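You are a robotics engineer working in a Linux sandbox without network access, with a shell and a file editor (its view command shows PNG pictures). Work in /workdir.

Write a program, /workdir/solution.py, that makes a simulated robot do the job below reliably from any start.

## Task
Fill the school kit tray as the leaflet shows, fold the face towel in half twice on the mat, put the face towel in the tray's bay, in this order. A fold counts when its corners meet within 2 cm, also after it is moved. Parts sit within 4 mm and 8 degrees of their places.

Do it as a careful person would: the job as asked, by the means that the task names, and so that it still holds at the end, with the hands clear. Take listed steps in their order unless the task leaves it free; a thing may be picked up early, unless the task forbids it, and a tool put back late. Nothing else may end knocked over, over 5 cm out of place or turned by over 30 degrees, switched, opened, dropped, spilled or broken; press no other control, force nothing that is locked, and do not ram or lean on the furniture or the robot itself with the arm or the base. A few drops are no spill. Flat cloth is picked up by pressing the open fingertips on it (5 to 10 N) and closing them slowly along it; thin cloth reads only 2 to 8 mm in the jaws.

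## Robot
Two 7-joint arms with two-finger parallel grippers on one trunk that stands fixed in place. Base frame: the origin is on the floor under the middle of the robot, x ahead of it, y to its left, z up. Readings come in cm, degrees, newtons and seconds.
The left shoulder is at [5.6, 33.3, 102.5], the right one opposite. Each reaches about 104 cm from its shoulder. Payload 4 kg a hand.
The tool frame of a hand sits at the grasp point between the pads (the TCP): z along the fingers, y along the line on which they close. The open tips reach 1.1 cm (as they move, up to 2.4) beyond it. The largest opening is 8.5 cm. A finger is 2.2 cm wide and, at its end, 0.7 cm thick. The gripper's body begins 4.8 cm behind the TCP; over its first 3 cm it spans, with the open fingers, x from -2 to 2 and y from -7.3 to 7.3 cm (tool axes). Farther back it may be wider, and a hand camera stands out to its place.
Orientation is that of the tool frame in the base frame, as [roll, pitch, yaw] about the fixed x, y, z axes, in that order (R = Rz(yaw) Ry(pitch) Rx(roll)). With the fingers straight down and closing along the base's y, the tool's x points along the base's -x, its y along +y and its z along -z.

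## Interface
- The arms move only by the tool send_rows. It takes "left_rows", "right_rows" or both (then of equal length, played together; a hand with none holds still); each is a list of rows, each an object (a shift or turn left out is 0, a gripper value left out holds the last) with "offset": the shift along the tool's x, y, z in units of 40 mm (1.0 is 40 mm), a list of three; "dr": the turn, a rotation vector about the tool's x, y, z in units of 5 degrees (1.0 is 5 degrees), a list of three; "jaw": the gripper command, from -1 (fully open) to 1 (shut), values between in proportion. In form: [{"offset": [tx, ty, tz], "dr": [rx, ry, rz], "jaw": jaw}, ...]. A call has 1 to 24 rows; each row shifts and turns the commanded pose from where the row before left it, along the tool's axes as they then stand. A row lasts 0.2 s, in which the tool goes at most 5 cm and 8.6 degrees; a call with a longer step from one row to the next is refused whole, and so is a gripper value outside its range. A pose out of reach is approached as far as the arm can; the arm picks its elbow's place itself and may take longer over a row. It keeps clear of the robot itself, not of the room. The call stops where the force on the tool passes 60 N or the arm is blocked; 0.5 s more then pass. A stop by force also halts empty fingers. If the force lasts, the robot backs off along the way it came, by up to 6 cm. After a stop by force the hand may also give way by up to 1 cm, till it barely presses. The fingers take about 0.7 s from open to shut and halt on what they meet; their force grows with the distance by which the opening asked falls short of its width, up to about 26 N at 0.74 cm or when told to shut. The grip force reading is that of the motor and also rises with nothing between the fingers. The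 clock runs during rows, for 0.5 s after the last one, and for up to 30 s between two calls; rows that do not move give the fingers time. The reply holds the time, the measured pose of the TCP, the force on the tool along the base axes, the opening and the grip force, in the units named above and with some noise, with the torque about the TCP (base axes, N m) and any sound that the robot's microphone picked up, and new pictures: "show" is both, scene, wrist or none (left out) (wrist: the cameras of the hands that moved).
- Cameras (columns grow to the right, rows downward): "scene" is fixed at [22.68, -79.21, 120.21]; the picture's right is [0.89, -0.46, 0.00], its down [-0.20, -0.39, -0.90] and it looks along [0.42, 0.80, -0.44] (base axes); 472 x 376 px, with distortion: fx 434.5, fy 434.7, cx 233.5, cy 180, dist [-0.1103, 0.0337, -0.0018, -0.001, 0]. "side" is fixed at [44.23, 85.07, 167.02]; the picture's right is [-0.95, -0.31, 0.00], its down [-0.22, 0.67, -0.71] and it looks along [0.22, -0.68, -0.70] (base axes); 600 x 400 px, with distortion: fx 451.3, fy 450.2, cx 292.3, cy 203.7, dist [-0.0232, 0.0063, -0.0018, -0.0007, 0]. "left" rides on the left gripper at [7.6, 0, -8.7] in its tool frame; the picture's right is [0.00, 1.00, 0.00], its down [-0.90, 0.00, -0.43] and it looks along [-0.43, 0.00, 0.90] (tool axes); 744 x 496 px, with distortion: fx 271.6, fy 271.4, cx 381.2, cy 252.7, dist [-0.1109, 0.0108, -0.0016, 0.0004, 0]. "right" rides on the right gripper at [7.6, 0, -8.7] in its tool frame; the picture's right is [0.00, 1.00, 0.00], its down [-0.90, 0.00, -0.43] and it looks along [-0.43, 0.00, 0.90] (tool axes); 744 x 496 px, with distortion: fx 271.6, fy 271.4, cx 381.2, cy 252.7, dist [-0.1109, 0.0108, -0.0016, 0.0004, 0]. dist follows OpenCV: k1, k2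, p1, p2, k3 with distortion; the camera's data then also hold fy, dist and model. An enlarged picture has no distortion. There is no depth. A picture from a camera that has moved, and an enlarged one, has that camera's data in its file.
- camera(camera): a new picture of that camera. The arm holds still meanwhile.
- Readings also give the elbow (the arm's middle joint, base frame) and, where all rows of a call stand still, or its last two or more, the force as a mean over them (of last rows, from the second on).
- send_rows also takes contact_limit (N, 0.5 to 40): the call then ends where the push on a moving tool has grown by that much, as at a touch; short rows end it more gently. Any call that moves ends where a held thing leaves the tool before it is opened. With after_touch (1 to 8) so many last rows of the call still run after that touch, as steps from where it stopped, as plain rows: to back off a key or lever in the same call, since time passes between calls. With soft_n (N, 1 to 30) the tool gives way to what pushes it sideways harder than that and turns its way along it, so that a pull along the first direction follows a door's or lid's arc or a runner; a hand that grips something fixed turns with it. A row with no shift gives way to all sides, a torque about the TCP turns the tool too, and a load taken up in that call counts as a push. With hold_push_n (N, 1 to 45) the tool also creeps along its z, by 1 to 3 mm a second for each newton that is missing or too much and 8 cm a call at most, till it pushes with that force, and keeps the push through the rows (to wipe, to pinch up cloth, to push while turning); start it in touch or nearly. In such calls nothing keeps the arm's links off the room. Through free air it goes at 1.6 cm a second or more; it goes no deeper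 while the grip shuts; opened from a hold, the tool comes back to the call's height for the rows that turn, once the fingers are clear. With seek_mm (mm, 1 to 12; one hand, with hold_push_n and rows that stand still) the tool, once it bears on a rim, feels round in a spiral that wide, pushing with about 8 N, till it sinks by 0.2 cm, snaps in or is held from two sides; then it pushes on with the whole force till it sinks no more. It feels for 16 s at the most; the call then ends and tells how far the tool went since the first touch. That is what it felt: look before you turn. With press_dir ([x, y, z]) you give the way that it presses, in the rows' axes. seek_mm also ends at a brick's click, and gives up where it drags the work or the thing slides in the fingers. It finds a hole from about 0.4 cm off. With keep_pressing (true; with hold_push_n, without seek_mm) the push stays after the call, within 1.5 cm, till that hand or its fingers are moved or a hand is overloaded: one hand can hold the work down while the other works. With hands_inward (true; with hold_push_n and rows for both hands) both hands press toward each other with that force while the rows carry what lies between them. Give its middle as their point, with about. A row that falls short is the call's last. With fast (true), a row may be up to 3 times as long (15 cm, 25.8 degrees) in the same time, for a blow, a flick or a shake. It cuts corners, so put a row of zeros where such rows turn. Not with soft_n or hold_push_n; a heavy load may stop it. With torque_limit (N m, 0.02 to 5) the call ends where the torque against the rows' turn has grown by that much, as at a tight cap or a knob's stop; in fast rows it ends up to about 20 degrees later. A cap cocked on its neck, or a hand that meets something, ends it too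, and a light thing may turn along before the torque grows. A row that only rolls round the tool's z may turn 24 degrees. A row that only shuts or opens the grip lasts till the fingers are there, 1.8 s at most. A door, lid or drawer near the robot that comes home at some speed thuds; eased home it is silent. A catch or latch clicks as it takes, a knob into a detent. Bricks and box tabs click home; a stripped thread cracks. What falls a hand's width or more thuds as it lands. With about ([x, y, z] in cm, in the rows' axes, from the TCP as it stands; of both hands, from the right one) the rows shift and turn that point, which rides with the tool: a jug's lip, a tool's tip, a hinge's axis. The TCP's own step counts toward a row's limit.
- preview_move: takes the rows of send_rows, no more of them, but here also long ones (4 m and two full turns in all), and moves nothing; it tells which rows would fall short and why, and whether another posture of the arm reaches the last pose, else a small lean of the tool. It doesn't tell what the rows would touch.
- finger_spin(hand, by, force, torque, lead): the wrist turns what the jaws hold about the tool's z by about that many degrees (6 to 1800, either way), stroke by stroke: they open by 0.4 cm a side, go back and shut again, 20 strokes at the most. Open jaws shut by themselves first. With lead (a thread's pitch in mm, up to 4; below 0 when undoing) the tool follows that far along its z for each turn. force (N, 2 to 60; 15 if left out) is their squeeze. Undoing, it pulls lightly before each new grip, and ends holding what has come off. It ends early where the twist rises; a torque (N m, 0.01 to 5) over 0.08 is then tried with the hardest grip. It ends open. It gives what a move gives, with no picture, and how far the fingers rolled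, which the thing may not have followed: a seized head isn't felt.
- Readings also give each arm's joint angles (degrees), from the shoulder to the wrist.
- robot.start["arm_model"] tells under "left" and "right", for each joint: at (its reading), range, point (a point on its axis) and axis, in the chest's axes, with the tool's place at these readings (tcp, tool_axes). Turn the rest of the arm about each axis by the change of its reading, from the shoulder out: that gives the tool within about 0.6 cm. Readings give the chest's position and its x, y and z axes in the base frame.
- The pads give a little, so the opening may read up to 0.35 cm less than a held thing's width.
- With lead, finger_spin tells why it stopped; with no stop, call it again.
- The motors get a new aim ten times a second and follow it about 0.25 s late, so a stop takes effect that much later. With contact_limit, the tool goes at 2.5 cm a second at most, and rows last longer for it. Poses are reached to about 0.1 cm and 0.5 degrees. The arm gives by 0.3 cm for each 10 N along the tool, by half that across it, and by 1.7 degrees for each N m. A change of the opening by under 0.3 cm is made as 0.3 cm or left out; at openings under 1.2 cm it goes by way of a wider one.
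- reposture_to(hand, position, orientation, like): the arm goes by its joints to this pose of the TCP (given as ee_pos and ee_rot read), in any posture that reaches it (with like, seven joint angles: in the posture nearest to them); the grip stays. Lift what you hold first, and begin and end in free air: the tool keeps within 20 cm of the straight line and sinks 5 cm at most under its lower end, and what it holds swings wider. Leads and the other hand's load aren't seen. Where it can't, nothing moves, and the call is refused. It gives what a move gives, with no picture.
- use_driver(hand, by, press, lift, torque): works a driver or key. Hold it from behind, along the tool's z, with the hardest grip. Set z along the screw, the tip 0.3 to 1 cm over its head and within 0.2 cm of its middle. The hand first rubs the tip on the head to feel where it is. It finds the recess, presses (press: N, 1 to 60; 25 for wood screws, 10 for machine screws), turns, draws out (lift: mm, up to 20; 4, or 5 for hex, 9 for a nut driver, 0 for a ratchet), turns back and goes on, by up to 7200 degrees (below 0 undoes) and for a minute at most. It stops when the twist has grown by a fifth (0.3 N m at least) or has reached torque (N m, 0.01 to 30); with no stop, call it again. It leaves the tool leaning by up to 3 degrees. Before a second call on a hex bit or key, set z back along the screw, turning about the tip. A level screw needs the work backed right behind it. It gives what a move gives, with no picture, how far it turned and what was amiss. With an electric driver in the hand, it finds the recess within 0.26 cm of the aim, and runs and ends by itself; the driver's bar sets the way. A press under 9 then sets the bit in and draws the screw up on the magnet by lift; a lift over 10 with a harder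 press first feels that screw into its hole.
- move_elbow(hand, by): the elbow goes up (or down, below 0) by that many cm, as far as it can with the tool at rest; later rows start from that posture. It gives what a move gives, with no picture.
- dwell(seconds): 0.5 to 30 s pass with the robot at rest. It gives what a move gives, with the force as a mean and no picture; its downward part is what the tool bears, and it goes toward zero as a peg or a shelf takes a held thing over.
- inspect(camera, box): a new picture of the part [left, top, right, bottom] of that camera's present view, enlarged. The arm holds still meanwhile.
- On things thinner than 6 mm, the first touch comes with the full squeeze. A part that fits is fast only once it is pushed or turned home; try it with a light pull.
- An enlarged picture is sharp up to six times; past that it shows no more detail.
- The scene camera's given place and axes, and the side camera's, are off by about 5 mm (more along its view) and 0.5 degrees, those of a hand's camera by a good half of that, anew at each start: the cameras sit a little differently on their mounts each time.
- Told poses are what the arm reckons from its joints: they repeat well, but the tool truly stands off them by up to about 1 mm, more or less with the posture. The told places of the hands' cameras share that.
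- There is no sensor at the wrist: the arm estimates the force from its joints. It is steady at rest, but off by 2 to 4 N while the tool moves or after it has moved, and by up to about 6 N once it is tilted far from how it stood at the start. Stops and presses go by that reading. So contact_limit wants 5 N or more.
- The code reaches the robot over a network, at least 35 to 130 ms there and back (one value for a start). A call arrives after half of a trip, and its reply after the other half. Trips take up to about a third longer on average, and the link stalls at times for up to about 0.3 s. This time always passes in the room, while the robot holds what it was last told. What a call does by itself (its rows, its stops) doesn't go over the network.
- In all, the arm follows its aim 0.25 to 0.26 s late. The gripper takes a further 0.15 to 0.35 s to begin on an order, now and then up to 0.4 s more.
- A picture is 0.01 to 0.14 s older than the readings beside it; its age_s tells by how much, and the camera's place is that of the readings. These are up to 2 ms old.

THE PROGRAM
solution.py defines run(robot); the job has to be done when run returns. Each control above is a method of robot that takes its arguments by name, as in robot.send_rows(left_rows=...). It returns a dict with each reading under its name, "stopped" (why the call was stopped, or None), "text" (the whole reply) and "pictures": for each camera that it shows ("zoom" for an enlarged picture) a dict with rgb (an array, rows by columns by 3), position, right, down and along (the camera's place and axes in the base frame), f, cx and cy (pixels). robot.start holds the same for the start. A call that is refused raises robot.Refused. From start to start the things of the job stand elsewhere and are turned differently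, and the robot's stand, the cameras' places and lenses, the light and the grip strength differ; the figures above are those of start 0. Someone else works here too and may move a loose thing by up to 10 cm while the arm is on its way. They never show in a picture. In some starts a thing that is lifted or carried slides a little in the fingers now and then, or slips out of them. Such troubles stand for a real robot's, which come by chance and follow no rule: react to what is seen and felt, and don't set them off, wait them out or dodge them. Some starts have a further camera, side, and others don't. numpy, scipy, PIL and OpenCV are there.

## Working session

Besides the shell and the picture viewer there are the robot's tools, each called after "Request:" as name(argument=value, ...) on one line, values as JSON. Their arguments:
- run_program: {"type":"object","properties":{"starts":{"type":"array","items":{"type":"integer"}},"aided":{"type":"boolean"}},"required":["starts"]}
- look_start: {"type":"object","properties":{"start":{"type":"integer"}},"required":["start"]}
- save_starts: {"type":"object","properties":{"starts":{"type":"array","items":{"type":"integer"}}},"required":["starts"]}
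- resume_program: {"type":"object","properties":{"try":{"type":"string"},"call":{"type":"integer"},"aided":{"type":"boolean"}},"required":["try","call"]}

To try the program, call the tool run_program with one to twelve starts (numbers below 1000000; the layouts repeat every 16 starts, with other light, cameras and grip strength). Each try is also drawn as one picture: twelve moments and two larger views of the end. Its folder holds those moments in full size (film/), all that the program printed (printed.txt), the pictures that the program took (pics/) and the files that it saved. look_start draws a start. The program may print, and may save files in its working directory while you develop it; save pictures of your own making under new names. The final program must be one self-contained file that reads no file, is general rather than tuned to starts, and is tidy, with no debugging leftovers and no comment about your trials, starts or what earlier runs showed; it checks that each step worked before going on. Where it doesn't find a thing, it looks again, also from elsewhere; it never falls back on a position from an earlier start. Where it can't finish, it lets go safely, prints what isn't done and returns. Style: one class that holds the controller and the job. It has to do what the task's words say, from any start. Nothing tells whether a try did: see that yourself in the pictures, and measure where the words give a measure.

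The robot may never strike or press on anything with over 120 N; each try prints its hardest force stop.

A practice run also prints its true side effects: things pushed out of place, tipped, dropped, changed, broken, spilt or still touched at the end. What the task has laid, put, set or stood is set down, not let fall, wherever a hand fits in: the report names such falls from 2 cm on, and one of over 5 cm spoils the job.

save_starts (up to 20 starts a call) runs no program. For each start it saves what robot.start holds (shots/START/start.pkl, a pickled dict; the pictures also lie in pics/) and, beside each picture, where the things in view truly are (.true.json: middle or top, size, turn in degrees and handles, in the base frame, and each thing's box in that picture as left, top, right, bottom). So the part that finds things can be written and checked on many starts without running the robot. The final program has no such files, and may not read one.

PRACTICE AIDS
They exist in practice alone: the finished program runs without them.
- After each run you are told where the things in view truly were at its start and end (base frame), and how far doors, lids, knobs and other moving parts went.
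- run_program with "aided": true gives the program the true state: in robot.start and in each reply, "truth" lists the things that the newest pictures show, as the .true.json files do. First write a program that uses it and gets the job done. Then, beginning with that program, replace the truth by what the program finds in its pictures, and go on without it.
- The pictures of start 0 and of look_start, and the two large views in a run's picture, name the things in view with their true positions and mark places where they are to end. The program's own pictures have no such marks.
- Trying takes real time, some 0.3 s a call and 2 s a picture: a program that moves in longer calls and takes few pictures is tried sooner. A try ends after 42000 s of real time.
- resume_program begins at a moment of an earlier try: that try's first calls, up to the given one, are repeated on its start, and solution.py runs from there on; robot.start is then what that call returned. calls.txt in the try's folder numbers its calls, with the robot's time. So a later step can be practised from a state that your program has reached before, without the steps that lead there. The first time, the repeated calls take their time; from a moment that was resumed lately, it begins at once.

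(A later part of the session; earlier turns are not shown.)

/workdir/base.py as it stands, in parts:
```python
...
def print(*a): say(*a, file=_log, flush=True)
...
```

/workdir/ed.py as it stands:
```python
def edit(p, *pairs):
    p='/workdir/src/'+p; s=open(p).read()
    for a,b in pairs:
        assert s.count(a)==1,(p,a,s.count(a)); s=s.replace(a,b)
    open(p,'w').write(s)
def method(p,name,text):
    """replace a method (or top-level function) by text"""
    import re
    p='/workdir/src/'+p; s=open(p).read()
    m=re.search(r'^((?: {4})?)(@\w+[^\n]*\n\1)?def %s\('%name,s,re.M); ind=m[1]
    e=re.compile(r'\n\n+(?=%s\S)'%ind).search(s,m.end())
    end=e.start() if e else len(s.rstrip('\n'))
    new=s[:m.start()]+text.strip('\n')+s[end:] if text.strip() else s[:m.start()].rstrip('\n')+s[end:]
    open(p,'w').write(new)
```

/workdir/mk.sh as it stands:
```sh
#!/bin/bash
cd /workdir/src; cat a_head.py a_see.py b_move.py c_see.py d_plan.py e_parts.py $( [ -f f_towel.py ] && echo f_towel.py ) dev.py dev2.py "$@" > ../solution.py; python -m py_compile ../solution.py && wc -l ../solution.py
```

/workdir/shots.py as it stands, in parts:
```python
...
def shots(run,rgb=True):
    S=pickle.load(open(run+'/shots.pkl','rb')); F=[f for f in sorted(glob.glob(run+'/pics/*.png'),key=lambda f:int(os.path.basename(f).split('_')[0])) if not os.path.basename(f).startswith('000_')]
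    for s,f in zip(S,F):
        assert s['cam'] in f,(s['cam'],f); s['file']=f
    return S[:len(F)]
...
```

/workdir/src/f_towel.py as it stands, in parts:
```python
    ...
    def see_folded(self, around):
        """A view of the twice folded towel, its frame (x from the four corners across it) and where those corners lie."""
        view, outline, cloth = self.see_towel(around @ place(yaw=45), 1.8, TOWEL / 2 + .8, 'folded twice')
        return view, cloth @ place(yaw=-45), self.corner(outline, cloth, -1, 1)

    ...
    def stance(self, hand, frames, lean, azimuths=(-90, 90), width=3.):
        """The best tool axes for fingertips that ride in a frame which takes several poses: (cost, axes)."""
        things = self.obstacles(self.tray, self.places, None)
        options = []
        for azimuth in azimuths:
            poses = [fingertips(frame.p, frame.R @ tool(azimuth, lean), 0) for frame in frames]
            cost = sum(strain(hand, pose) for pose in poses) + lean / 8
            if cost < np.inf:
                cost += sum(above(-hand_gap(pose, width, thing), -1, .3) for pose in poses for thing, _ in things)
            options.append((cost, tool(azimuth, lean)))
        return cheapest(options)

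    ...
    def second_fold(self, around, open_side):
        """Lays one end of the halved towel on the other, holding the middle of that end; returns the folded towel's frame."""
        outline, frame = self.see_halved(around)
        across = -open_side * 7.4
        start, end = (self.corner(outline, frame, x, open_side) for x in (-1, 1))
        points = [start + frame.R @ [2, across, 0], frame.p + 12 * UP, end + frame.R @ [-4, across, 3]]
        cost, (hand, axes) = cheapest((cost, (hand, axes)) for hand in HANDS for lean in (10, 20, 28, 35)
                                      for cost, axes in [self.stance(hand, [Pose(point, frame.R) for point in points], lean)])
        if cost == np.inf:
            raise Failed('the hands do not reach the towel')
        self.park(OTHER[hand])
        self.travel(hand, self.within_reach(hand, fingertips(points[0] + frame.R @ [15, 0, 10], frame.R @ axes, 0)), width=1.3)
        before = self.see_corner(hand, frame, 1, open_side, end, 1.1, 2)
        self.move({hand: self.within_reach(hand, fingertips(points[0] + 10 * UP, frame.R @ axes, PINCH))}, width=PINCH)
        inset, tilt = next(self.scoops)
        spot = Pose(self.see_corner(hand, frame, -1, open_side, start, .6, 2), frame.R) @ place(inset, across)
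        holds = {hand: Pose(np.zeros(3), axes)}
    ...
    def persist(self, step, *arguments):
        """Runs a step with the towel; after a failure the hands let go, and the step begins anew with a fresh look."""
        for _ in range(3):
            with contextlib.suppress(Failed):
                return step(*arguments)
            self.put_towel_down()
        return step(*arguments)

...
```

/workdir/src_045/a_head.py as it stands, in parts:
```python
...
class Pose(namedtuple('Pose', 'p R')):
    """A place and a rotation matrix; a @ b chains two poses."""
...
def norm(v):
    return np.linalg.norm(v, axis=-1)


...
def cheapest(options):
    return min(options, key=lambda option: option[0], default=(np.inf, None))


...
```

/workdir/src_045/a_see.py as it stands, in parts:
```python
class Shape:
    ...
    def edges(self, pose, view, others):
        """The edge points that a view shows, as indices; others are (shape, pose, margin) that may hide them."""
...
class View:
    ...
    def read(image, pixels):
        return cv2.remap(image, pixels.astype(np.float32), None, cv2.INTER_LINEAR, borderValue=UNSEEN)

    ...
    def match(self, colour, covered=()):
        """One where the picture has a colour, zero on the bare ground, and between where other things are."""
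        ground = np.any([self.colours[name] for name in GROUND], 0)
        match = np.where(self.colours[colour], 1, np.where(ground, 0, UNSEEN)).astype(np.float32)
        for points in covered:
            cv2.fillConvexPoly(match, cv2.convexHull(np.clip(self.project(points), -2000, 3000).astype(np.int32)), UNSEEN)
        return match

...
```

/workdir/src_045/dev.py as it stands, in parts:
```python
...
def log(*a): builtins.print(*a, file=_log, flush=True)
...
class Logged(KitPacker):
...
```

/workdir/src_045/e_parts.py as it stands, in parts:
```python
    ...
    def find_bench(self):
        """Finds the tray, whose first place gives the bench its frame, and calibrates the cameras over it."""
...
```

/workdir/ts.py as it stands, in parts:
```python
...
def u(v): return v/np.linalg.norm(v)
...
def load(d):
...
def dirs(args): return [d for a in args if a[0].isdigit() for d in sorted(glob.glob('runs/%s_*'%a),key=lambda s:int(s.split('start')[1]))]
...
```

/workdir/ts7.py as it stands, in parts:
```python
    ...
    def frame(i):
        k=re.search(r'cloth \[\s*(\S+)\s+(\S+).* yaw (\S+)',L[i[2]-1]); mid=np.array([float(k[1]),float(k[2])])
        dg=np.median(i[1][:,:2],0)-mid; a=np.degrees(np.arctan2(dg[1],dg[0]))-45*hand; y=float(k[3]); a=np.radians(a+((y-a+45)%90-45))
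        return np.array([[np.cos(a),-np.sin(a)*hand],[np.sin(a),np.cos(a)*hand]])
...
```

```bash
cd /workdir && sed -n 68,82p src/f_towel.py; cat > ts9.py <<'EOF'
from ts import *
import pickle
for d in dirs(sys.argv[1:]):
    try: L=open(d+'/log.txt').read().split('\n')
    except FileNotFoundError: continue
    T=[(m[1],np.array(ast.literal_eval(m[2])),i) for i,l in enumerate(L) for m in [re.match(r'TOWEL (\S+) (\[\[.*\]\])',l)] if m]
    rows=[re.match(r'(\d+) t\d+ send (\d+) (\w) \[(.*?)\] F \[(.*?)\] w (\S+) (\S+)',l) for l in L]
    S=pickle.load(open(d+'/shots.pkl','rb'))
    for i in [i for i,l in enumerate(L) if l.startswith('PINCH') and ',' not in l]:
        C1=[t for t in T if t[0]=='seen1.0' and t[2]<i][-1][1]; Cp=[t for t in T if t[0]=='pinched2' and t[2]>i][0][1]
        pre=[r for r in rows[:i] if r][-2:]; post=[r for r in rows[i:] if r][:2]
        p0=np.array(pre[0][4].split(),float); p=np.array(pre[1][4].split(),float); o=np.argsort(np.linalg.norm(C1[:,:2]-p[:2],axis=1))
        c1,c2=sorted(o[:2],key=lambda j:-C1[j,2]); far=C1[o[2:]].mean(0)
        ex=u((far-C1[[c1,c2]].mean(0))[:2]); ey=np.array([-ex[1],ex[0]]); ey*=np.sign(ey@(C1[c2,:2]-p[:2])); R=np.c_[ex,ey]
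        s=[x for x in S if x['n']==int(pre[1][1])+1][0]; Z=s['poses'][{'L':'left','R':'right'}[pre[1][3]]][1][:,2]
        w=[float(r[6]) for r in post if float(r[6])<2]
        print(d[5:8],'%3s'%d.split('start')[1],'h%+d'%np.sign(np.linalg.det(R)),pre[1][3],'c1 %.1f c2 %.1f'%((p0-C1[c1])[:2]@ex,(p0-C1[c2])[:2]@ex),'drift',(p-p0)[:2]@R,'z%.2f'%(p[2]-73),'tilt/lean',np.degrees(np.arcsin(Z[:2]@R)),'moved c1',np.r_[(Cp[c1]-C1[c1])[:2]@R,Cp[c1,2]-73],'c2',np.r_[(Cp[c2]-C1[c2])[:2]@R,Cp[c2,2]-73],'far %.1f'%((Cp[o[2:]].mean(0)-far)[:2]@ex),'z1 %.1f'%(C1[c1,2]-73),'w',pre[1][6],pre[1][7],*w[-1:],'LOST' if min(w+[float(pre[1][6])])<.5 else '')
EOF
python ts9.py 043 045 052 | sort -k3,3 -s
```

```text
        return cheapest(options)

    def pinch(self, spots, layers):
        """Presses open fingertips on the towel and closes them along it; spots are the poses of the touch."""
        for height in (3, 0):
            goals = {hand: fingertips(spot.p + (layers * .55 + height) * UP, spot.R, PINCH) for hand, spot in spots.items()}
            if not self.move(goals, width=PINCH):
                raise Failed('a hand is held up on its way to the towel')
        rows = [{}] * 3 + [{'jaw': jaw(opening)} for opening in np.linspace(PINCH, 0, 5)[1:]]
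        down = -next(iter(spots.values())).R[2]
        self.on_cloth = list(spots)
        self.call('send_rows', **{hand + '_rows': rows for hand in spots}, hold_push_n=7, press_dir=down.tolist())
        self.check_layers(layers)

    def check_layers(self, layers, share=1.):
043 242 h+1 L c1 0.4 c2 1.9 drift [ 0.2 -0.1] z2.94 tilt/lean [ 5.3 -10.4] moved c1 [-0.4 -1.3  4.3] c2 [-0.7 -1.8  3.2] far -1.9 z1 1.7 w 0.61 20.1 0.49 LOST
043 247 h+1 L c1 0.0 c2 2.0 drift [ 0.1 -0.2] z2.98 tilt/lean [ 5.5 -10.1] moved c1 [-0.9 -1.3  4.1] c2 [-1.2 -1.8  2.2] far -2.1 z1 1.8 w 0.68 15.2 0.65 
043 249 h+1 L c1 0.5 c2 2.2 drift [ 0.2 -0.1] z2.86 tilt/lean [ 5.6 -10.1] moved c1 [-1.0 -1.0  3.5] c2 [-1.3 -1.3  1.5] far -1.6 z1 1.9 w 0.87 13.6 0.84 
043 258 h+1 L c1 0.2 c2 1.9 drift [ 0.2 -0.0] z2.94 tilt/lean [ 5.5 -10.2] moved c1 [-0.8 -1.5  4.3] c2 [-1.2 -1.6  2.4] far -1.9 z1 1.8 w 0.65 16.4 0.65 
043 263 h+1 L c1 0.2 c2 2.0 drift [ 0.1 -0.1] z3.01 tilt/lean [ 5.1 -10.2] moved c1 [-0.7 -1.3  4.3] c2 [-1.2 -1.7  2.5] far -2.2 z1 1.8 w 0.61 19.4 0.51 
043 265 h+1 L c1 0.1 c2 2.0 drift [ 0.2 -0.2] z2.96 tilt/lean [ 5.5 -10.2] moved c1 [-0.3 -1.3  4.2] c2 [-0.2 -1.9  3.3] far -1.8 z1 1.8 w 0.65 18.3 0.61 
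045 247 h+1 L c1 0.1 c2 1.9 drift [ 0.1 -0.1] z2.94 tilt/lean [ 5.4 -10.1] moved c1 [-0.8 -2.0  4.6] c2 [-0.7 -2.2  3.2] far -2.0 z1 1.8 w 0.47 38.7 0.47 LOST
045 247 h+1 L c1 -0.0 c2 1.4 drift [ 0.2 -0.1] z3.05 tilt/lean [ 8.1 -10.3] moved c1 [-0.8 -1.6  3.6] c2 [-0.2 -2.1  2.9] far -1.4 z1 1.7 w 0.43 38.9 0.43 LOST
045 247 h+1 L c1 1.4 c2 2.4 drift [ 0.1 -0.0] z2.99 tilt/lean [ 3.7 -10.1] moved c1 [-0.8 -0.9  2.7] c2 [ 0.2 -1.3  1.3] far -1.1 z1 1.6 w 0.97 38.2 0.94 
045 274 h+1 L c1 0.2 c2 2.0 drift [ 0.2 -0.1] z2.95 tilt/lean [ 5.3 -10.0] moved c1 [-1.0 -1.6  4.3] c2 [-1.0 -1.6  2.6] far -1.8 z1 1.8 w 0.75 10.9 0.71 
045 279 h+1 L c1 0.5 c2 2.1 drift [ 0.1 -0.0] z2.92 tilt/lean [ 5.2 -10.3] moved c1 [-1.5 -0.6  2.1] c2 [-1.5 -1.4  0.3] far -1.7 z1 1.8 w 0.77 34.1 0.77 
045 281 h+1 L c1 0.1 c2 1.9 drift [ 0.1 -0.2] z2.86 tilt/lean [ 5.6 -10.3] moved c1 [ 0.3 -2.3  5.0] c2 [-0.4 -2.2  3.7] far -1.9 z1 1.8 w 0.6 23.7 0.52 
045 290 h+1 L c1 0.2 c2 2.0 drift [ 0.3 -0.1] z3.02 tilt/lean [ 5.7 -9.8] moved c1 [-1.2 -0.9  2.6] c2 [-0.5 -2.3  1.6] far -1.7 z1 1.8 w 0.59 18.5 0.44 LOST
045 295 h+1 L c1 0.4 c2 2.0 drift [ 0.3 -0.1] z2.92 tilt/lean [ 5.5 -10.1] moved c1 [ 0.9 -1.5  4.7] c2 [ 1.3 -2.9  4.5] far -1.7 z1 1.8 w 0.84 13.6 0.68 
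045 297 h+1 L c1 0.3 c2 1.9 drift [ 0.2 -0.2] z2.90 tilt/lean [ 5.9 -10.1] moved c1 [-1.4 -0.8  2.3] c2 [-1.4 -1.6  0.3] far -1.7 z1 1.7 w 0.84 40.7 0.8 
045 306 h+1 L c1 0.1 c2 2.0 drift [ 0.1 -0.1] z3.03 tilt/lean [ 5.5 -10.3] moved c1 [-1.4 -1.4  3.8] c2 [-1.1 -1.6  2.4] far -1.9 z1 1.8 w 0.88 17.3 0.82 
052 322 h+1 L c1 -0.1 c2 1.8 drift [ 0.2 -0.1] z2.98 tilt/lean [ 5.7 -10.1] moved c1 [-1.5 -1.1  2.1] c2 [-1.0 -2.5  0.3] far -1.6 z1 1.8 w 0.8 10.6 0.68 
052 326 h+1 L c1 0.1 c2 2.0 drift [ 0.3 -0.1] z2.86 tilt/lean [ 5.8 -10.3] moved c1 [-1.7 -1.1  2.7] c2 [-1.6 -1.6  0.3] far -1.8 z1 1.7 w 0.96 42.0 0.92 
052 327 h+1 L c1 0.0 c2 1.9 drift [ 0.2 -0.1] z3.08 tilt/lean [ 5.3 -9.9] moved c1 [-1.6 -0.7  2.7] c2 [-0.6 -1.7  0.3] far -1.9 z1 1.8 w 0.43 20.2 0.43 LOST
052 327 h+1 L c1 0.1 c2 1.6 drift [ 0.1 -0.1] z2.93 tilt/lean [ 8.1 -10.3] moved c1 [-1.0 -0.6  2.8] c2 [-0.8 -0.2  1.8] far -1.0 z1 1.7 w 0.79 12.7 0.53 
052 329 h+1 L c1 -0.1 c2 1.9 drift [ 0.3 -0.1] z2.98 tilt/lean [ 5.4 -10.1] moved c1 [-1.6 -0.9  3.0] c2 [-1.8 -1.8  0.3] far -2.0 z1 1.8 w 0.71 12.8 0.48 LOST
052 329 h+1 L c1 0.4 c2 1.6 drift [ 0.1 -0.1] z2.91 tilt/lean [ 8.2 -10.5] moved c1 [-1.0 -1.0  3.7] c2 [-1.8 -2.4  0.3] far -1.8 z1 1.7 w 0.65 10.7 0.41 LOST
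052 329 h+1 L c1 1.7 c2 2.5 drift [ 0.2 -0.1] z2.98 tilt/lean [ 3.6 -10.2] moved c1 [-1.5 -1.5  1.3] c2 [-1.3 -1.9  0.1] far -1.2 z1 1.7 w 0.99 25.9 0.88 
043 205 h-1 L c1 0.1 c2 1.8 drift [-0.1  0.2] z2.92 tilt/lean [ 5.2 10.2] moved c1 [-1.7 -0.5  2.3] c2 [-1.4 -1.3  0.4] far -1.7 z1 1.2 w 0.84 12.3 0.77 
043 218 h-1 R c1 0.4 c2 2.0 drift [ 0.0  0.0] z2.93 tilt/lean [ 5.5 10.1] moved c1 [-1.6 -0.5  2.4] c2 [-1.3 -1.4  0.3] far -1.5 z1 1.2 w 0.8 14.8 0.73 
043 222 h-1 L c1 0.6 c2 1.8 drift [ 0.0  0.1] z2.91 tilt/lean [ 5.3 10.1] moved c1 [-1.7 -0.7  1.7] c2 [-1.4 -1.0  0.3] far -1.5 z1 1.5 w 1.16 26.4 1.11 
043 228 h-1 R c1 0.3 c2 2.0 drift [ 0.1  0.3] z2.96 tilt/lean [ 5.0 20.8] moved c1 [-1.6 -0.4  2.5] c2 [-1.2 -1.2  0.3] far -1.5 z1 1.1 w 0.8 17.8 0.72 
043 229 h-1 L c1 -0.1 c2 1.5 drift [ 0.2  0.1] z3.01 tilt/lean [ 5.0 10.3] moved c1 [-1.6 -0.3  2.3] c2 [-1.4 -1.3  0.4] far -1.6 z1 1.4 w 0.68 25.0 0.64 
043 243 h-1 R c1 0.3 c2 2.1 drift [ 0.1  0.2] z3.02 tilt/lean [ 5.5 10.5] moved c1 [-1.6 -0.4  2.4] c2 [-1.0 -1.3  0.3] far -1.4 z1 1.2 w 0.78 19.1 0.68 
045 275 h-1 R c1 0.1 c2 1.8 drift [ 0.1  0.1] z2.97 tilt/lean [ 5.5 10.3] moved c1 [-1.2 -0.1  2.7] c2 [-1.2 -1.2  0.4] far -1.5 z1 1.6 w 0.81 16.5 0.73 
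045 276 h-1 R c1 0.1 c2 2.0 drift [-0.1  0.1] z2.97 tilt/lean [ 4.9 20.2] moved c1 [-1.8 -0.6  3.2] c2 [-1.3 -1.2  0.3] far -1.4 z1 1.2 w 0.76 13.8 0.68 
045 282 h-1 R c1 0.3 c2 1.7 drift [ 0.2  0.1] z2.89 tilt/lean [ 5.6 10.0] moved c1 [-1.9 -1.1  1.1] c2 [-0.6 -1.5  0.4] far -1.6 z1 0.9 w 0.68 23.6 0.68 
045 286 h-1 L c1 -0.0 c2 1.8 drift [-0.1  0.2] z3.00 tilt/lean [ 4.8 20.4] moved c1 [-1.9 -0.3  2.5] c2 [-1.5 -1.2  0.4] far -1.9 z1 1.2 w 0.87 13.8 0.72 
052 320 h-1 R c1 -0.2 c2 1.9 drift [ 0.2  0.2] z3.14 tilt/lean [ 5.0 10.7] moved c1 [-0.9 -0.4  2.5] c2 [-0.9 -1.2  0.3] far -1.2 z1 1.2 w 0.8 33.0 0.64 
052 321 h-1 R c1 0.1 c2 1.9 drift [-0.0  0.1] z3.02 tilt/lean [ 5.1 10.2] moved c1 [-1.3 -0.5  2.8] c2 [-1.2 -1.2  0.5] far -1.5 z1 1.4 w 0.72 16.6 0.68 
052 323 h-1 R c1 0.2 c2 2.0 drift [-0.0  0.2] z2.96 tilt/lean [ 5.3 10.1] moved c1 [-1.8 -0.7  2.1] c2 [-1.2 -1.2  0.5] far -1.6 z1 0.7 w 0.77 19.0 0.67 
052 324 h-1 R c1 0.0 c2 1.8 drift [ 0.2  0.1] z2.92 tilt/lean [ 5.6  9.7] moved c1 [-1.4 -0.7  2.6] c2 [-1.2 -1.3  0.5] far -1.5 z1 1.4 w 0.83 14.2 0.72 
052 325 h-1 L c1 0.1 c2 1.9 drift [-0.1  0.2] z2.92 tilt/lean [ 4.9 10.5] moved c1 [-1.2 -0.7  2.6] c2 [-1.2 -1.3  0.4] far -1.5 z1 1.2 w 0.8 16.5 0.73 
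052 328 h-1 R c1 -0.3 c2 2.0 drift [ 0.1  0.3] z3.08 tilt/lean [ 4.7 10.8] moved c1 [-1.1 -0.3  2.5] c2 [-1.1 -1.1  0.3] far -1.4 z1 1.2 w 0.91 21.4 0.72 
052 330 h-1 R c1 0.1 c2 2.0 drift [ 0.0  0.3] z2.92 tilt/lean [ 5.3 10.5] moved c1 [-1.2 -0.6  2.7] c2 [-1.0 -1.1  0.7] far -1.3 z1 1.2 w 0.8 15.3 0.72 
052 331 h-1 R c1 -0.3 c2 1.8 drift [ 0.2  0.2] z3.00 tilt/lean [ 5.4 10.4] moved c1 [-1.6 -0.6  2.5] c2 [-1.0 -1.2  0.4] far -1.4 z1 1.2 w 0.72 24.4 0.65 
```

```bash
cd /workdir && grep -n "self.stance" src/*.py | cut -c1-200 && python - <<'EOF'
from ed import *
edit('f_towel.py',
 ("""        cost, (hand, axes) = cheapest((cost, (hand, axes)) for hand in HANDS for lean in (10, 20, 28, 35)
                                      for cost, axes in [self.stance(hand, [Pose(point, frame.R) for point in points], lean)])
""","""        frames = [Pose(point, frame.R) for point in points]
        # The jaws take both layers best where the fingers point toward the open edges.
        cost, (hand, axes) = cheapest((cost + 20 * (axes[1, 2] * open_side < 0), (hand, axes))
                                      for hand in HANDS for azimuth in (-90, 90) for lean in (-20, -10, 10, 20, 28, 35)
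                                      for cost, axes in [self.stance(hand, frames, lean, [azimuth])])
"""),
 ("for pose in poses) + lean / 8","for pose in poses) + abs(lean) / 8"))
EOF
cat > src/x14.py <<'EOF'
def run(robot):
    import traceback
    b = Logged(robot); log('P', P)
    try:
        b.find_bench(); around, side = b.persist(b.first_fold); b.folded = b.persist(b.second_fold, around, side); b.see_folded(b.folded)
    except Exception as e:
        log(traceback.format_exc()); print('ERROR', repr(e))
EOF
./mk.sh x14.py; cat tplan.py | head -30
```

```text
src/f_towel.py:122:            stances = {hand: self.stance(hand, [frame @ place(x, side * span, z) for x, z in ((-13.5, 0), (top, 13), (top + 17, 4))], lean)
src/f_towel.py:172:                                      for cost, axes in [self.stance(hand, [Pose(point, frame.R) for point in points], lean)])
src/f_towel.py:210:                                      for cost, axes in [self.stance(hand, frames, lean, range(0, 360, 15), 6.)])
1906 ../solution.py
import sys,time
exec(open("src/a_head.py").read()+open("src/a_see.py").read()+'class Job:\n    held={}; shunned=[]\n'+open('src/d_plan.py').read())
from lay import load,NAMES
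np.set_printoptions(precision=1,suppress=True)
pull=float(sys.argv[1])
for s in map(int,sys.argv[2:]):
    d,T=load(s); j=Job(); b=T["tray's bay"]; j.bench=place(*b['top'][:2],TABLE,b['yaw']+90)@place(5)
    j.tray=j.bench@place(-pull)
    places={p:place(*T[n]['centre'][:2],T[n]['foot_top_z'][0],T[n]['yaw']+90) for p,n in zip(LEAFLET_ORDER,NAMES)}
    j.stand=places[NOTEBOOK]; out=[];t0=time.time()
    for p in LEAFLET_ORDER:
        c,legs=j.plan(p,j.tray,places)
        out.append('%s %.0f '%(p.name[:2],c)+'+'.join('%s%d/%d%s'%(l.hand[0].upper(),l.grip.lean,heading((l.target@l.grip.tool).R[:,1])+90,('s%g'%l.grip.skew if l.grip.skew else '')+('_' if l.grip.cost-(l.grip.lean/40)**2-l.grip.width/3>1 and p is not NOTEBOOK else '')) for l in legs or [] if l)+('T' if legs and len(legs)>1 and legs[0].target.p[2]==TABLE else ''))
        places[p]=j.seat(p)
    print(s,' | '.join(out),'%.0fs'%(time.time()-t0),flush=True)
```

```bash
cd /workdir && ls && cat mk.sh && wc -l src/*.py solution.py && ls -d */ | tail -20
```

```text
__pycache__
base.py
core.py
dump.py
e1.py
ed.py
geo.py
hand.py
lay.py
lay2.py
mk.sh
mont.py
mounts.pkl
pics
pv.py
q.sh
rel.py
runs
shots
shots.py
solution.py
src
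src_042
src_045
start0
t.py
t1.py
t10.py
t11.py
t12.py
t2.py
t3.py
t4.py
t5.py
t6.py
t7.py
t8.py
t9.py
tc.py
tcol.py
tcrowd.py
te.py
tedge.py
tf1.py
tg.py
tlean.py
tlie.py
tm.py
tn.py
tplan.py
ts.py
ts2.py
ts3.py
ts4.py
ts5.py
ts6.py
ts7.py
ts8.py
ts9.py
tstat.py
tv.py
tw.py
tw2.py
tz.py
v
#!/bin/bash
cd /workdir/src; cat a_head.py a_see.py b_move.py c_see.py d_plan.py e_parts.py $( [ -f f_towel.py ] && echo f_towel.py ) dev.py dev2.py "$@" > ../solution.py; python -m py_compile ../solution.py && wc -l ../solution.py
     1 src/_q.py
   294 src/a_head.py
   268 src/a_see.py
    68 src/aid1.py
   184 src/b_move.py
   276 src/c_see.py
   140 src/d_plan.py
    47 src/dev.py
   105 src/dev2.py
   256 src/e_parts.py
   329 src/f_towel.py
     6 src/x0.py
    24 src/x1.py
    33 src/x10.py
     7 src/x11.py
     7 src/x12.py
     7 src/x13.py
     7 src/x14.py
    31 src/x2.py
     9 src/x3.py
    15 src/x4.py
    61 src/x5.py
    50 src/x6.py
    60 src/x7.py
    58 src/x8.py
    74 src/x9.py
  1906 solution.py
  4323 total
__pycache__/
pics/
runs/
shots/
src/
src_042/
src_045/
start0/
v/
```

```bash
cd /workdir && cat src/f_towel.py
```

```text
    # ------------------------------------------------------------------ folding the towel

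    @staticmethod
    def patches(view, height):
        """The outlines of the patches of towel in a view, the largest first, taken to lie at a height over the table."""
        mask = cv2.morphologyEx(view.colours['pink'].astype(np.uint8), cv2.MORPH_OPEN, np.ones((2, 2)), anchor=(0, 0))
        pieces = sorted(cv2.findContours(mask, cv2.RETR_EXTERNAL, cv2.CHAIN_APPROX_NONE)[0], key=cv2.contourArea, reverse=True)
        if not pieces or cv2.contourArea(pieces[0]) < 800:
            raise Failed('the towel is not to be seen')
        return [view.on_level(piece[:, 0].astype(float), TABLE + height) - height * UP for piece in pieces if cv2.contourArea(piece) > 60]

    def look_down(self, point):
        """A picture of the bench round a point, from the nearer hand."""
        over = Pose(at(point - 16 * self.bench.R[:, 0], TABLE + 25), self.bench.R @ tool(0, 28))
        hand = self.free_hand(over)
        self.travel(hand, self.within_reach(hand, over), width=8.5)
        return self.look(hand)

    def see_towel(self, around, height, size, state):
        """Finds the towel, turned nearly as `around`, and makes sure that it has the size of a state: (view, outline, pose)."""
        point = around.p
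        for aside in (0, 6 * Y, -6 * Y):
            view = self.look_down(point + aside)
            outline = self.patches(view, height)[0]
            (x, y), _, angle = cv2.minAreaRect(outline[:, :2].astype(np.float32))
            cloth = place(x, y, TABLE, heading(around.R[:, 0]) + wrap(angle - heading(around.R[:, 0]), 90))
            if np.abs(np.ptp(cloth.local(outline), axis=0)[:2] - size).max() < 2.5:
                return view, outline, cloth
            point = cloth.p
        raise Failed('the towel does not lie ' + state)

    def see_halved(self, around):
        return self.see_towel(around, 1., (TOWEL + 1.2, TOWEL / 2 + .6), 'folded in half')[1:]

    def see_folded(self, around):
        """A view of the twice folded towel, its frame (x from the four corners across it) and where those corners lie."""
        view, outline, cloth = self.see_towel(around @ place(yaw=45), 1.8, TOWEL / 2 + .8, 'folded twice')
        return view, cloth @ place(yaw=-45), self.corner(outline, cloth, -1, 1)

    @staticmethod
    def corner(outline, frame, x, y):
        """Where the outermost edges of the layers meet; the signs x and y tell the corner in a frame."""
        points = frame.local(outline) * [x, y, 1]
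        near = points[norm(points - points[points[:, :2].sum(1).argmax()]) < 2.8]
        return frame.apply(near.max(0) * [x, y, 1])

    def see_corner(self, hand, frame, x, y, expected, height, tolerance):
        """Finds a corner of the towel from where a hand stands; x and y tell which one in a frame."""
        view = self.look(hand)
        near = np.vstack([np.zeros((0, 3))] + [patch for patch in self.patches(view, height) if norm(patch - expected).min() < 3.5])
        fingers = hand_shape(round(self.width(hand), 1), 1.)  # they mirror the towel's colour
        near = near[~fingers.hides(self.pose(hand), view.pose.p, near + height * UP, .15) & (norm(near - expected) < 7)]
        if not len(near) or norm(self.corner(near, frame, x, y) - expected) > tolerance:
            raise Failed('the towel is not where it was')
        return self.corner(near, frame, x, y)

    def stance(self, hand, frames, lean, azimuths=(-90, 90), width=3.):
        """The best tool axes for fingertips that ride in a frame which takes several poses: (cost, axes)."""
        things = self.obstacles(self.tray, self.places, None)
        options = []
        for azimuth in azimuths:
            poses = [fingertips(frame.p, frame.R @ tool(azimuth, lean), 0) for frame in frames]
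            cost = sum(strain(hand, pose) for pose in poses) + abs(lean) / 8
            if cost < np.inf:
                cost += sum(above(-hand_gap(pose, width, thing), -1, .3) for pose in poses for thing, _ in things)
            options.append((cost, tool(azimuth, lean)))
        return cheapest(options)

    def pinch(self, spots, layers):
        """Presses open fingertips on the towel and closes them along it; spots are the poses of the touch."""
        for height in (3, 0):
            goals = {hand: fingertips(spot.p + (layers * .55 + height) * UP, spot.R, PINCH) for hand, spot in spots.items()}
            if not self.move(goals, width=PINCH):
                raise Failed('a hand is held up on its way to the towel')
        rows = [{}] * 3 + [{'jaw': jaw(opening)} for opening in np.linspace(PINCH, 0, 5)[1:]]
        down = -next(iter(spots.values())).R[2]
        self.on_cloth = list(spots)
        self.call('send_rows', **{hand + '_rows': rows for hand in spots}, hold_push_n=7, press_dir=down.tolist())
        self.check_layers(layers)

    def check_layers(self, layers, share=1.):
        if min(map(self.width, self.on_cloth)) < share * LEAST_WIDTH[layers]:
            raise Slipped('not all layers of the towel are in the fingers')

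    def carry(self, holds, corners, step=1.8):
        """Moves pinched cloth along a broken line of (x, y, z, yaw); holds are the fingertips' poses in the moving frame."""
        corners = np.array(corners)
        corners[:, 3] = np.unwrap(corners[:, 3], period=360)
        frames = [place(*values) for values in polyline(corners, step)]
        paths = {hand: [self.within_reach(hand, fingertips(*(frame @ hold), 0)) for frame in frames] for hand, hold in holds.items()}
        if not self.follow(paths):
            raise Failed('the arms cannot carry the towel there')

    @contextlib.contextmanager
    def lifted(self, holds, corners, layers):
        """Lifts pinched cloth along a broken line, and lays it back as it was if that or the look that follows fails."""
        gone = 2
        try:
            self.carry(holds, corners[:2])
            self.check_layers(layers, .85)
            gone = len(corners)
            self.carry(holds, corners[1:])
            self.check_layers(layers, .7)
            yield
        except Failed:
            back = place(*corners[0]) @ place(-1.5, 0, .8)
            self.carry(holds, corners[1:gone][::-1] + way(back, (0, 0, 0)))
            raise

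    def release(self, width):
        hands, self.on_cloth = self.on_cloth, []
        self.call('send_rows', **{hand + '_rows': [{'jaw': jaw(width)}] for hand in hands})
        self.move({hand: self.within_reach(hand, self.pose(hand).shifted(5 * UP)) for hand in hands}, 1.4)

    def plan_first_fold(self, cloth, span):
        """Chooses the edge to lift: the fold's frame, each hand's side in it, how far the edge is drawn, and the tools' axes."""
        options = []
        for frame, lean in itertools.product((cloth, cloth @ place(yaw=90)), (20, 28, 35)):
            sides = {hand: SIDE[hand] * np.sign(frame.R[1, 1]) for hand in HANDS}
            top = frame.local(self.bench.apply(MAT))[0] - 20
            stances = {hand: self.stance(hand, [frame @ place(x, side * span, z) for x, z in ((-13.5, 0), (top, 13), (top + 17, 4))], lean)
                       for hand, side in sides.items()}
            options.append((sum(cost for cost, _ in stances.values()), (frame, sides, top, {hand: R for hand, (_, R) in stances.items()})))
        cost, plan = cheapest(options)
        if cost == np.inf:
            raise Failed('the hands do not reach the towel')
        return plan

    def first_fold(self):
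        """Lays one edge of the open towel on the opposite one, a hand at each corner.

        Returns the halved towel's frame, whose x is the way of the second fold, and the side of its open edges.
        """
        mat, inset = self.bench @ place(*MAT), np.array([1.6, 1.2, 0])
        span = TOWEL / 2 - inset[1] - .25
        _, outline, cloth = self.see_towel(mat, .45, TOWEL + .8, 'open')
        frame, sides, top, axes = self.plan_first_fold(cloth, span)
        onward = -np.sign(frame.local(self.tray.apply(BAY))[1] - frame.local(mat.p)[1])
        corners = {hand: self.corner(outline, frame, -1, side) for hand, side in sides.items()}
        for hand in HANDS:
            self.travel(hand, self.within_reach(hand, fingertips(corners[hand] + 9 * UP, frame.R @ axes[hand], PINCH)), width=PINCH)
            self.elbow_up(hand, 2)
        corners = {hand: self.see_corner(hand, frame, -1, side, corners[hand], .5, 1.5) for hand, side in sides.items()}
        edge = between(corners, sides)
        self.pinch({hand: Pose(corners[hand] + edge.R @ (inset * [1, -side, 0]), edge.R @ axes[hand]) for hand, side in sides.items()}, 1)

        frame = Pose(frame.p, edge.R)
        start = frame.local(edge.p) + inset[0] * X
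        aside = start[1] + np.clip(frame.local(mat.apply(-1.5 * Y))[1] - start[1], -2, 2)
        rise = way(frame, start + .2 * UP, start + [-1, 0, 5], (top, aside, 13), (top + 3.5, aside, 12.5), (top + 6.5, aside, 8.5))
        with self.lifted({hand: Pose(side * span * Y, axes[hand]) for hand, side in sides.items()}, rise, 1):
            corners = {hand: self.see_corner(hand, frame, 1, side, frame.apply([top + 21, aside + side * TOWEL / 2, 0]), .6, 5)
                       for hand, side in sides.items()}
        # What the jaws have gathered unrolls as they open; they gather more where the fingers point into the cloth.
        flaps = {hand: 3.05 - .3 * np.sign(side * axes[hand][1, 2]) for hand, side in sides.items()}
        lead = 1.05 * onward + .3  # the inner layer gains on the outer one in the second fold, so it starts behind
        end = between({hand: corners[hand] - flaps[hand] * frame.R[:, 0] for hand in HANDS}, sides) @ place(0, lead)
        slack = {hand: Pose(side * (span - .3) * Y, axes[hand]) for hand, side in sides.items()}
        self.carry(slack, rise[-1:] + way(end, (-5, 0, 5.5), (-2, 0, 3.5), (0, 0, 1.5)), 1.4)
        self.release(3.)
        self.move({hand: self.within_reach(hand, self.pose(hand).shifted([0, 5 * SIDE[hand], 6])) for hand in HANDS})
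        return end @ place(-3.5, 0, 0, 90 * onward), -onward

    def second_fold(self, around, open_side):
        """Lays one end of the halved towel on the other, holding the middle of that end; returns the folded towel's frame."""
        outline, frame = self.see_halved(around)
        across = -open_side * 7.4
        start, end = (self.corner(outline, frame, x, open_side) for x in (-1, 1))
        points = [start + frame.R @ [2, across, 0], frame.p + 12 * UP, end + frame.R @ [-4, across, 3]]
        frames = [Pose(point, frame.R) for point in points]
        # The jaws take both layers best where the fingers point toward the open edges.
        cost, (hand, axes) = cheapest((cost + 20 * (axes[1, 2] * open_side < 0), (hand, axes))
                                      for hand in HANDS for azimuth in (-90, 90) for lean in (-20, -10, 10, 20, 28, 35)
                                      for cost, axes in [self.stance(hand, frames, lean, [azimuth])])
        if cost == np.inf:
            raise Failed('the hands do not reach the towel')
        self.park(OTHER[hand])
        self.travel(hand, self.within_reach(hand, fingertips(points[0] + frame.R @ [15, 0, 10], frame.R @ axes, 0)), width=1.3)
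        before = self.see_corner(hand, frame, 1, open_side, end, 1.1, 2)
        self.move({hand: self.within_reach(hand, fingertips(points[0] + 10 * UP, frame.R @ axes, PINCH))}, width=PINCH)
        inset, tilt = next(self.scoops)
        spot = Pose(self.see_corner(hand, frame, -1, open_side, start, .6, 2), frame.R) @ place(inset, across)
        holds = {hand: Pose(np.zeros(3), axes)}
        self.pinch({hand: spot @ Pose(np.zeros(3), turn(Y, -tilt) @ axes)}, 2)

        rise = way(spot, (0, 0, .5), (.5, 0, 5), (6, 0, 10.5), (12, 0, 12), (15, 0, 10))
        with self.lifted(holds, rise, 2):
            view, behind = self.look(hand), spot.apply(box_points((0, -7, .4), (5, 7, .5), 1.))
            if view.read(view.colours['pink'].astype(np.float32), view.project(behind)[None]).mean() > .1:
                raise Failed('a layer of the towel has stayed behind')
            end = Pose(self.see_corner(hand, frame, 1, open_side, end, 1.1, 5), frame.R)
        gathered = end.local(before)[0]
        end = end @ place(.25 * (open_side > 0) - inset - .25 - .9 * gathered, across + .4 * open_side)
        self.carry(holds, rise[-1:] + way(end, (-3.5, 0, 7), (-1.2, 0, 4.5), (0, 0, 2.5)), 1.4)
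        self.release(3.5)
        return end @ place(-4, 0, 0, 180 + 45 * open_side)

    # ------------------------------------------------------------------ putting the towel in the bay

    def front_edge(self, view):
        """A frame like the bench's, on the edge where the bright table top ends."""
        offsets = np.arange(FRONT_EDGE - 6, FRONT_EDGE + 6, .05)
        centre = self.bench.local(view.pose.p)[1]
        grid = self.bench.apply([[(u, centre + v, 0) for u in offsets] for v in range(-24, 25, 2)])
        light = np.median(view.read(view.rgb.sum(2, np.float32), view.project(grid)), 0)
        return self.bench @ place(offsets[ndimage.gaussian_filter1d(light, 4, order=1).argmax()])

    def slide(self, *poses):
        """Slides the folded towel from its pose through others, pressing the open fingertips on its middle."""
        frames = [pose.shifted(2 * UP) for start, end in zip(poses, poses[1:]) for pose in [start] + arc(start, end, 6, 30)]
        cost, (hand, axes) = cheapest((cost, (hand, axes)) for hand in HANDS for lean in (0, 12, 24)
                                      for cost, axes in [self.stance(hand, frames, lean, range(0, 360, 15), 6.)])
        if cost == np.inf:
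            raise Failed('the hands do not reach the towel')
        self.park(OTHER[hand])
        self.travel(hand, self.within_reach(hand, fingertips(poses[0].p + 6 * UP, poses[0].R @ axes, 6)), width=6)
        self.move({hand: fingertips(poses[0].p + 2.2 * UP, poses[0].R @ axes, 6)}, 2.)
        for start, end in zip(poses, poses[1:]):
            held = start.inverse() @ self.pose(hand)
            rows = [{}] * 3 + self.rows(hand, [frame @ held for frame in arc(start, end, 1.5, 7.5)])
            self.call('send_rows', **{hand + '_rows': rows[:24]}, hold_push_n=8, press_dir=(-axes[2]).tolist())
        with contextlib.suppress(Slipped):  # cloth that bulges between the fingers counts as held
            self.move({hand: self.pose(hand).shifted(2 * UP)}, 1., width=6.5)
        self.rise(hand, 4, 2.)

    def plan_stowing(self, edge):
        """Chooses the hand, the spot on the table's edge, the tool's axes, and the frame in the bay to lay the towel along."""
        options = []
        for hand, v, side, lean, yaw in itertools.product(HANDS, (24, 29, 34), (-90, 90), (-30, -20, -10, 0, 10), (-45, 45)):
            spot, axes, bay = edge @ place(0, v), tool(side, lean), self.tray @ place(*BAY, yaw)
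            cost = np.mean([strain(hand, tilted(frame, x, z, min(tilt, 55), width, axes))
                            for frame, keys in ((spot, REACHING + CLAMPING[-1:] + LIFTING), (bay, LAYING + LEAVING)) for x, z, tilt, width in keys])
            options.append((cost + (lean / 40) ** 2, (hand, spot, axes, bay)))
        cost, plan = cheapest(options)
        if cost == np.inf:
            raise Failed('no hand can take the towel to the bay')
        return plan

    def overhang(self, cloth, corner, spot):
        """Slides the folded towel till its four corners stand out over the table's edge; returns the spot where they do."""
        for _ in range(4):
            beyond, aside, _ = spot.local(corner)
            if abs(beyond + OVERHANG) < .8 and abs(aside) < 4 and angle_between(cloth, spot) < 12:
                return spot @ place(0, aside)
            goal = spot @ place(norm(cloth.p - corner) - OVERHANG)
            self.slide(cloth, *[Pose((goal @ place(6)).p, cloth.R)] * int(goal.local(cloth.p)[0] > 8), goal)
            _, cloth, corner = self.see_folded(goal)
            self.folded = cloth
        raise Failed('the towel does not slide')

    def stow(self):
        """Clamps all four corners of the folded towel at the table's edge, and lays the towel in the bay."""
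        self.check_tray()
        view, cloth, corner = self.see_folded(self.folded)
        if np.abs(self.tray.local(cloth.p)[:2]).max() < 15:
            return
        hand, spot, axes, bay = self.plan_stowing(self.front_edge(view))
        spot = self.overhang(cloth, corner, spot)
        reaching, clamping, lifting = ([tilted(spot, *key, axes) for key in keys] for keys in (REACHING, CLAMPING, LIFTING))
        laying, leaving = ([tilted(bay, *key, axes) for key in keys] for keys in (LAYING, LEAVING))
        self.park(OTHER[hand])
        self.travel(hand, reaching[0], width=8.5)
        try:
            self.sweep(hand, reaching[1:], 1.3)
            self.sweep(hand, clamping, 1.3, width=[opening for *_, opening in CLAMPING])
            self.grip(hand, 0)
            self.on_cloth = [hand]
            self.check_layers(4)
        except Failed:
            self.on_cloth = []
            self.sweep(hand, [reaching[-1], reaching[1], reaching[0]], 1.3, width=8.5)
            raise
        self.sweep(hand, lifting + laying[:1], 2.)
        self.check_layers(1)
        self.sweep(hand, laying[1:], 1.3)
        self.on_cloth = []
        self.sweep(hand, leaving[:1], .5, width=LEAVING[0][3])
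        self.sweep(hand, leaving[1:], 1.3)
        self.folded = bay

    def check_bay(self):
        _, cloth, _ = self.see_folded(self.folded)
        if np.abs(self.tray.local(cloth.p) - BAY).max() > (BAY_SIZE - TOWEL / 2) / 2 + .5:
            raise Failed('the towel does not lie within the bay')

    # ------------------------------------------------------------------ the job

    def put_towel_down(self):
        """Lowers the hands that hold the towel to the bench, and opens them."""
        if self.on_cloth:
            with contextlib.suppress(Failed):
                self.move({hand: Pose(at(self.pose(hand).p, min(self.pose(hand).p[2], TABLE + 5)), self.pose(hand).R)
                           for hand in self.on_cloth}, contact_limit=8)
            self.release(3.5)

    def persist(self, step, *arguments):
        """Runs a step with the towel; after a failure the hands let go, and the step begins anew with a fresh look."""
        for _ in range(3):
            with contextlib.suppress(Failed):
                return step(*arguments)
            self.put_towel_down()
        return step(*arguments)

    def clear_up(self):
        """Lets go of everything, leaves the tray where it stood and takes the hands away."""
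        steps = [self.put_towel_down, self.empty_hands] + [functools.partial(self.park, hand) for hand in HANDS]
        if self.bench and norm(self.tray.p - self.bench.p) > 4:
            steps.insert(2, functools.partial(self.shift_tray, self.bench))
        for step in steps:
            with contextlib.suppress(Failed, self.robot.Refused):
                step()

    def work(self):
        to_do = ['fill the tray', 'fold the towel', 'put the towel in the bay']
        try:
            self.find_bench()
            self.fill_tray()
            to_do.pop(0)
            self.folded = self.persist(self.second_fold, *self.persist(self.first_fold))
            self.see_folded(self.folded)
            to_do.pop(0)
            self.persist(self.stow)
            self.check_bay()
        except (Failed, self.robot.Refused) as trouble:
            print('Not done: %s (%s).' % ('; '.join(to_do), trouble))
        else:
            print('Done: the tray is filled, and the towel lies folded in its bay.')
        self.clear_up()
```

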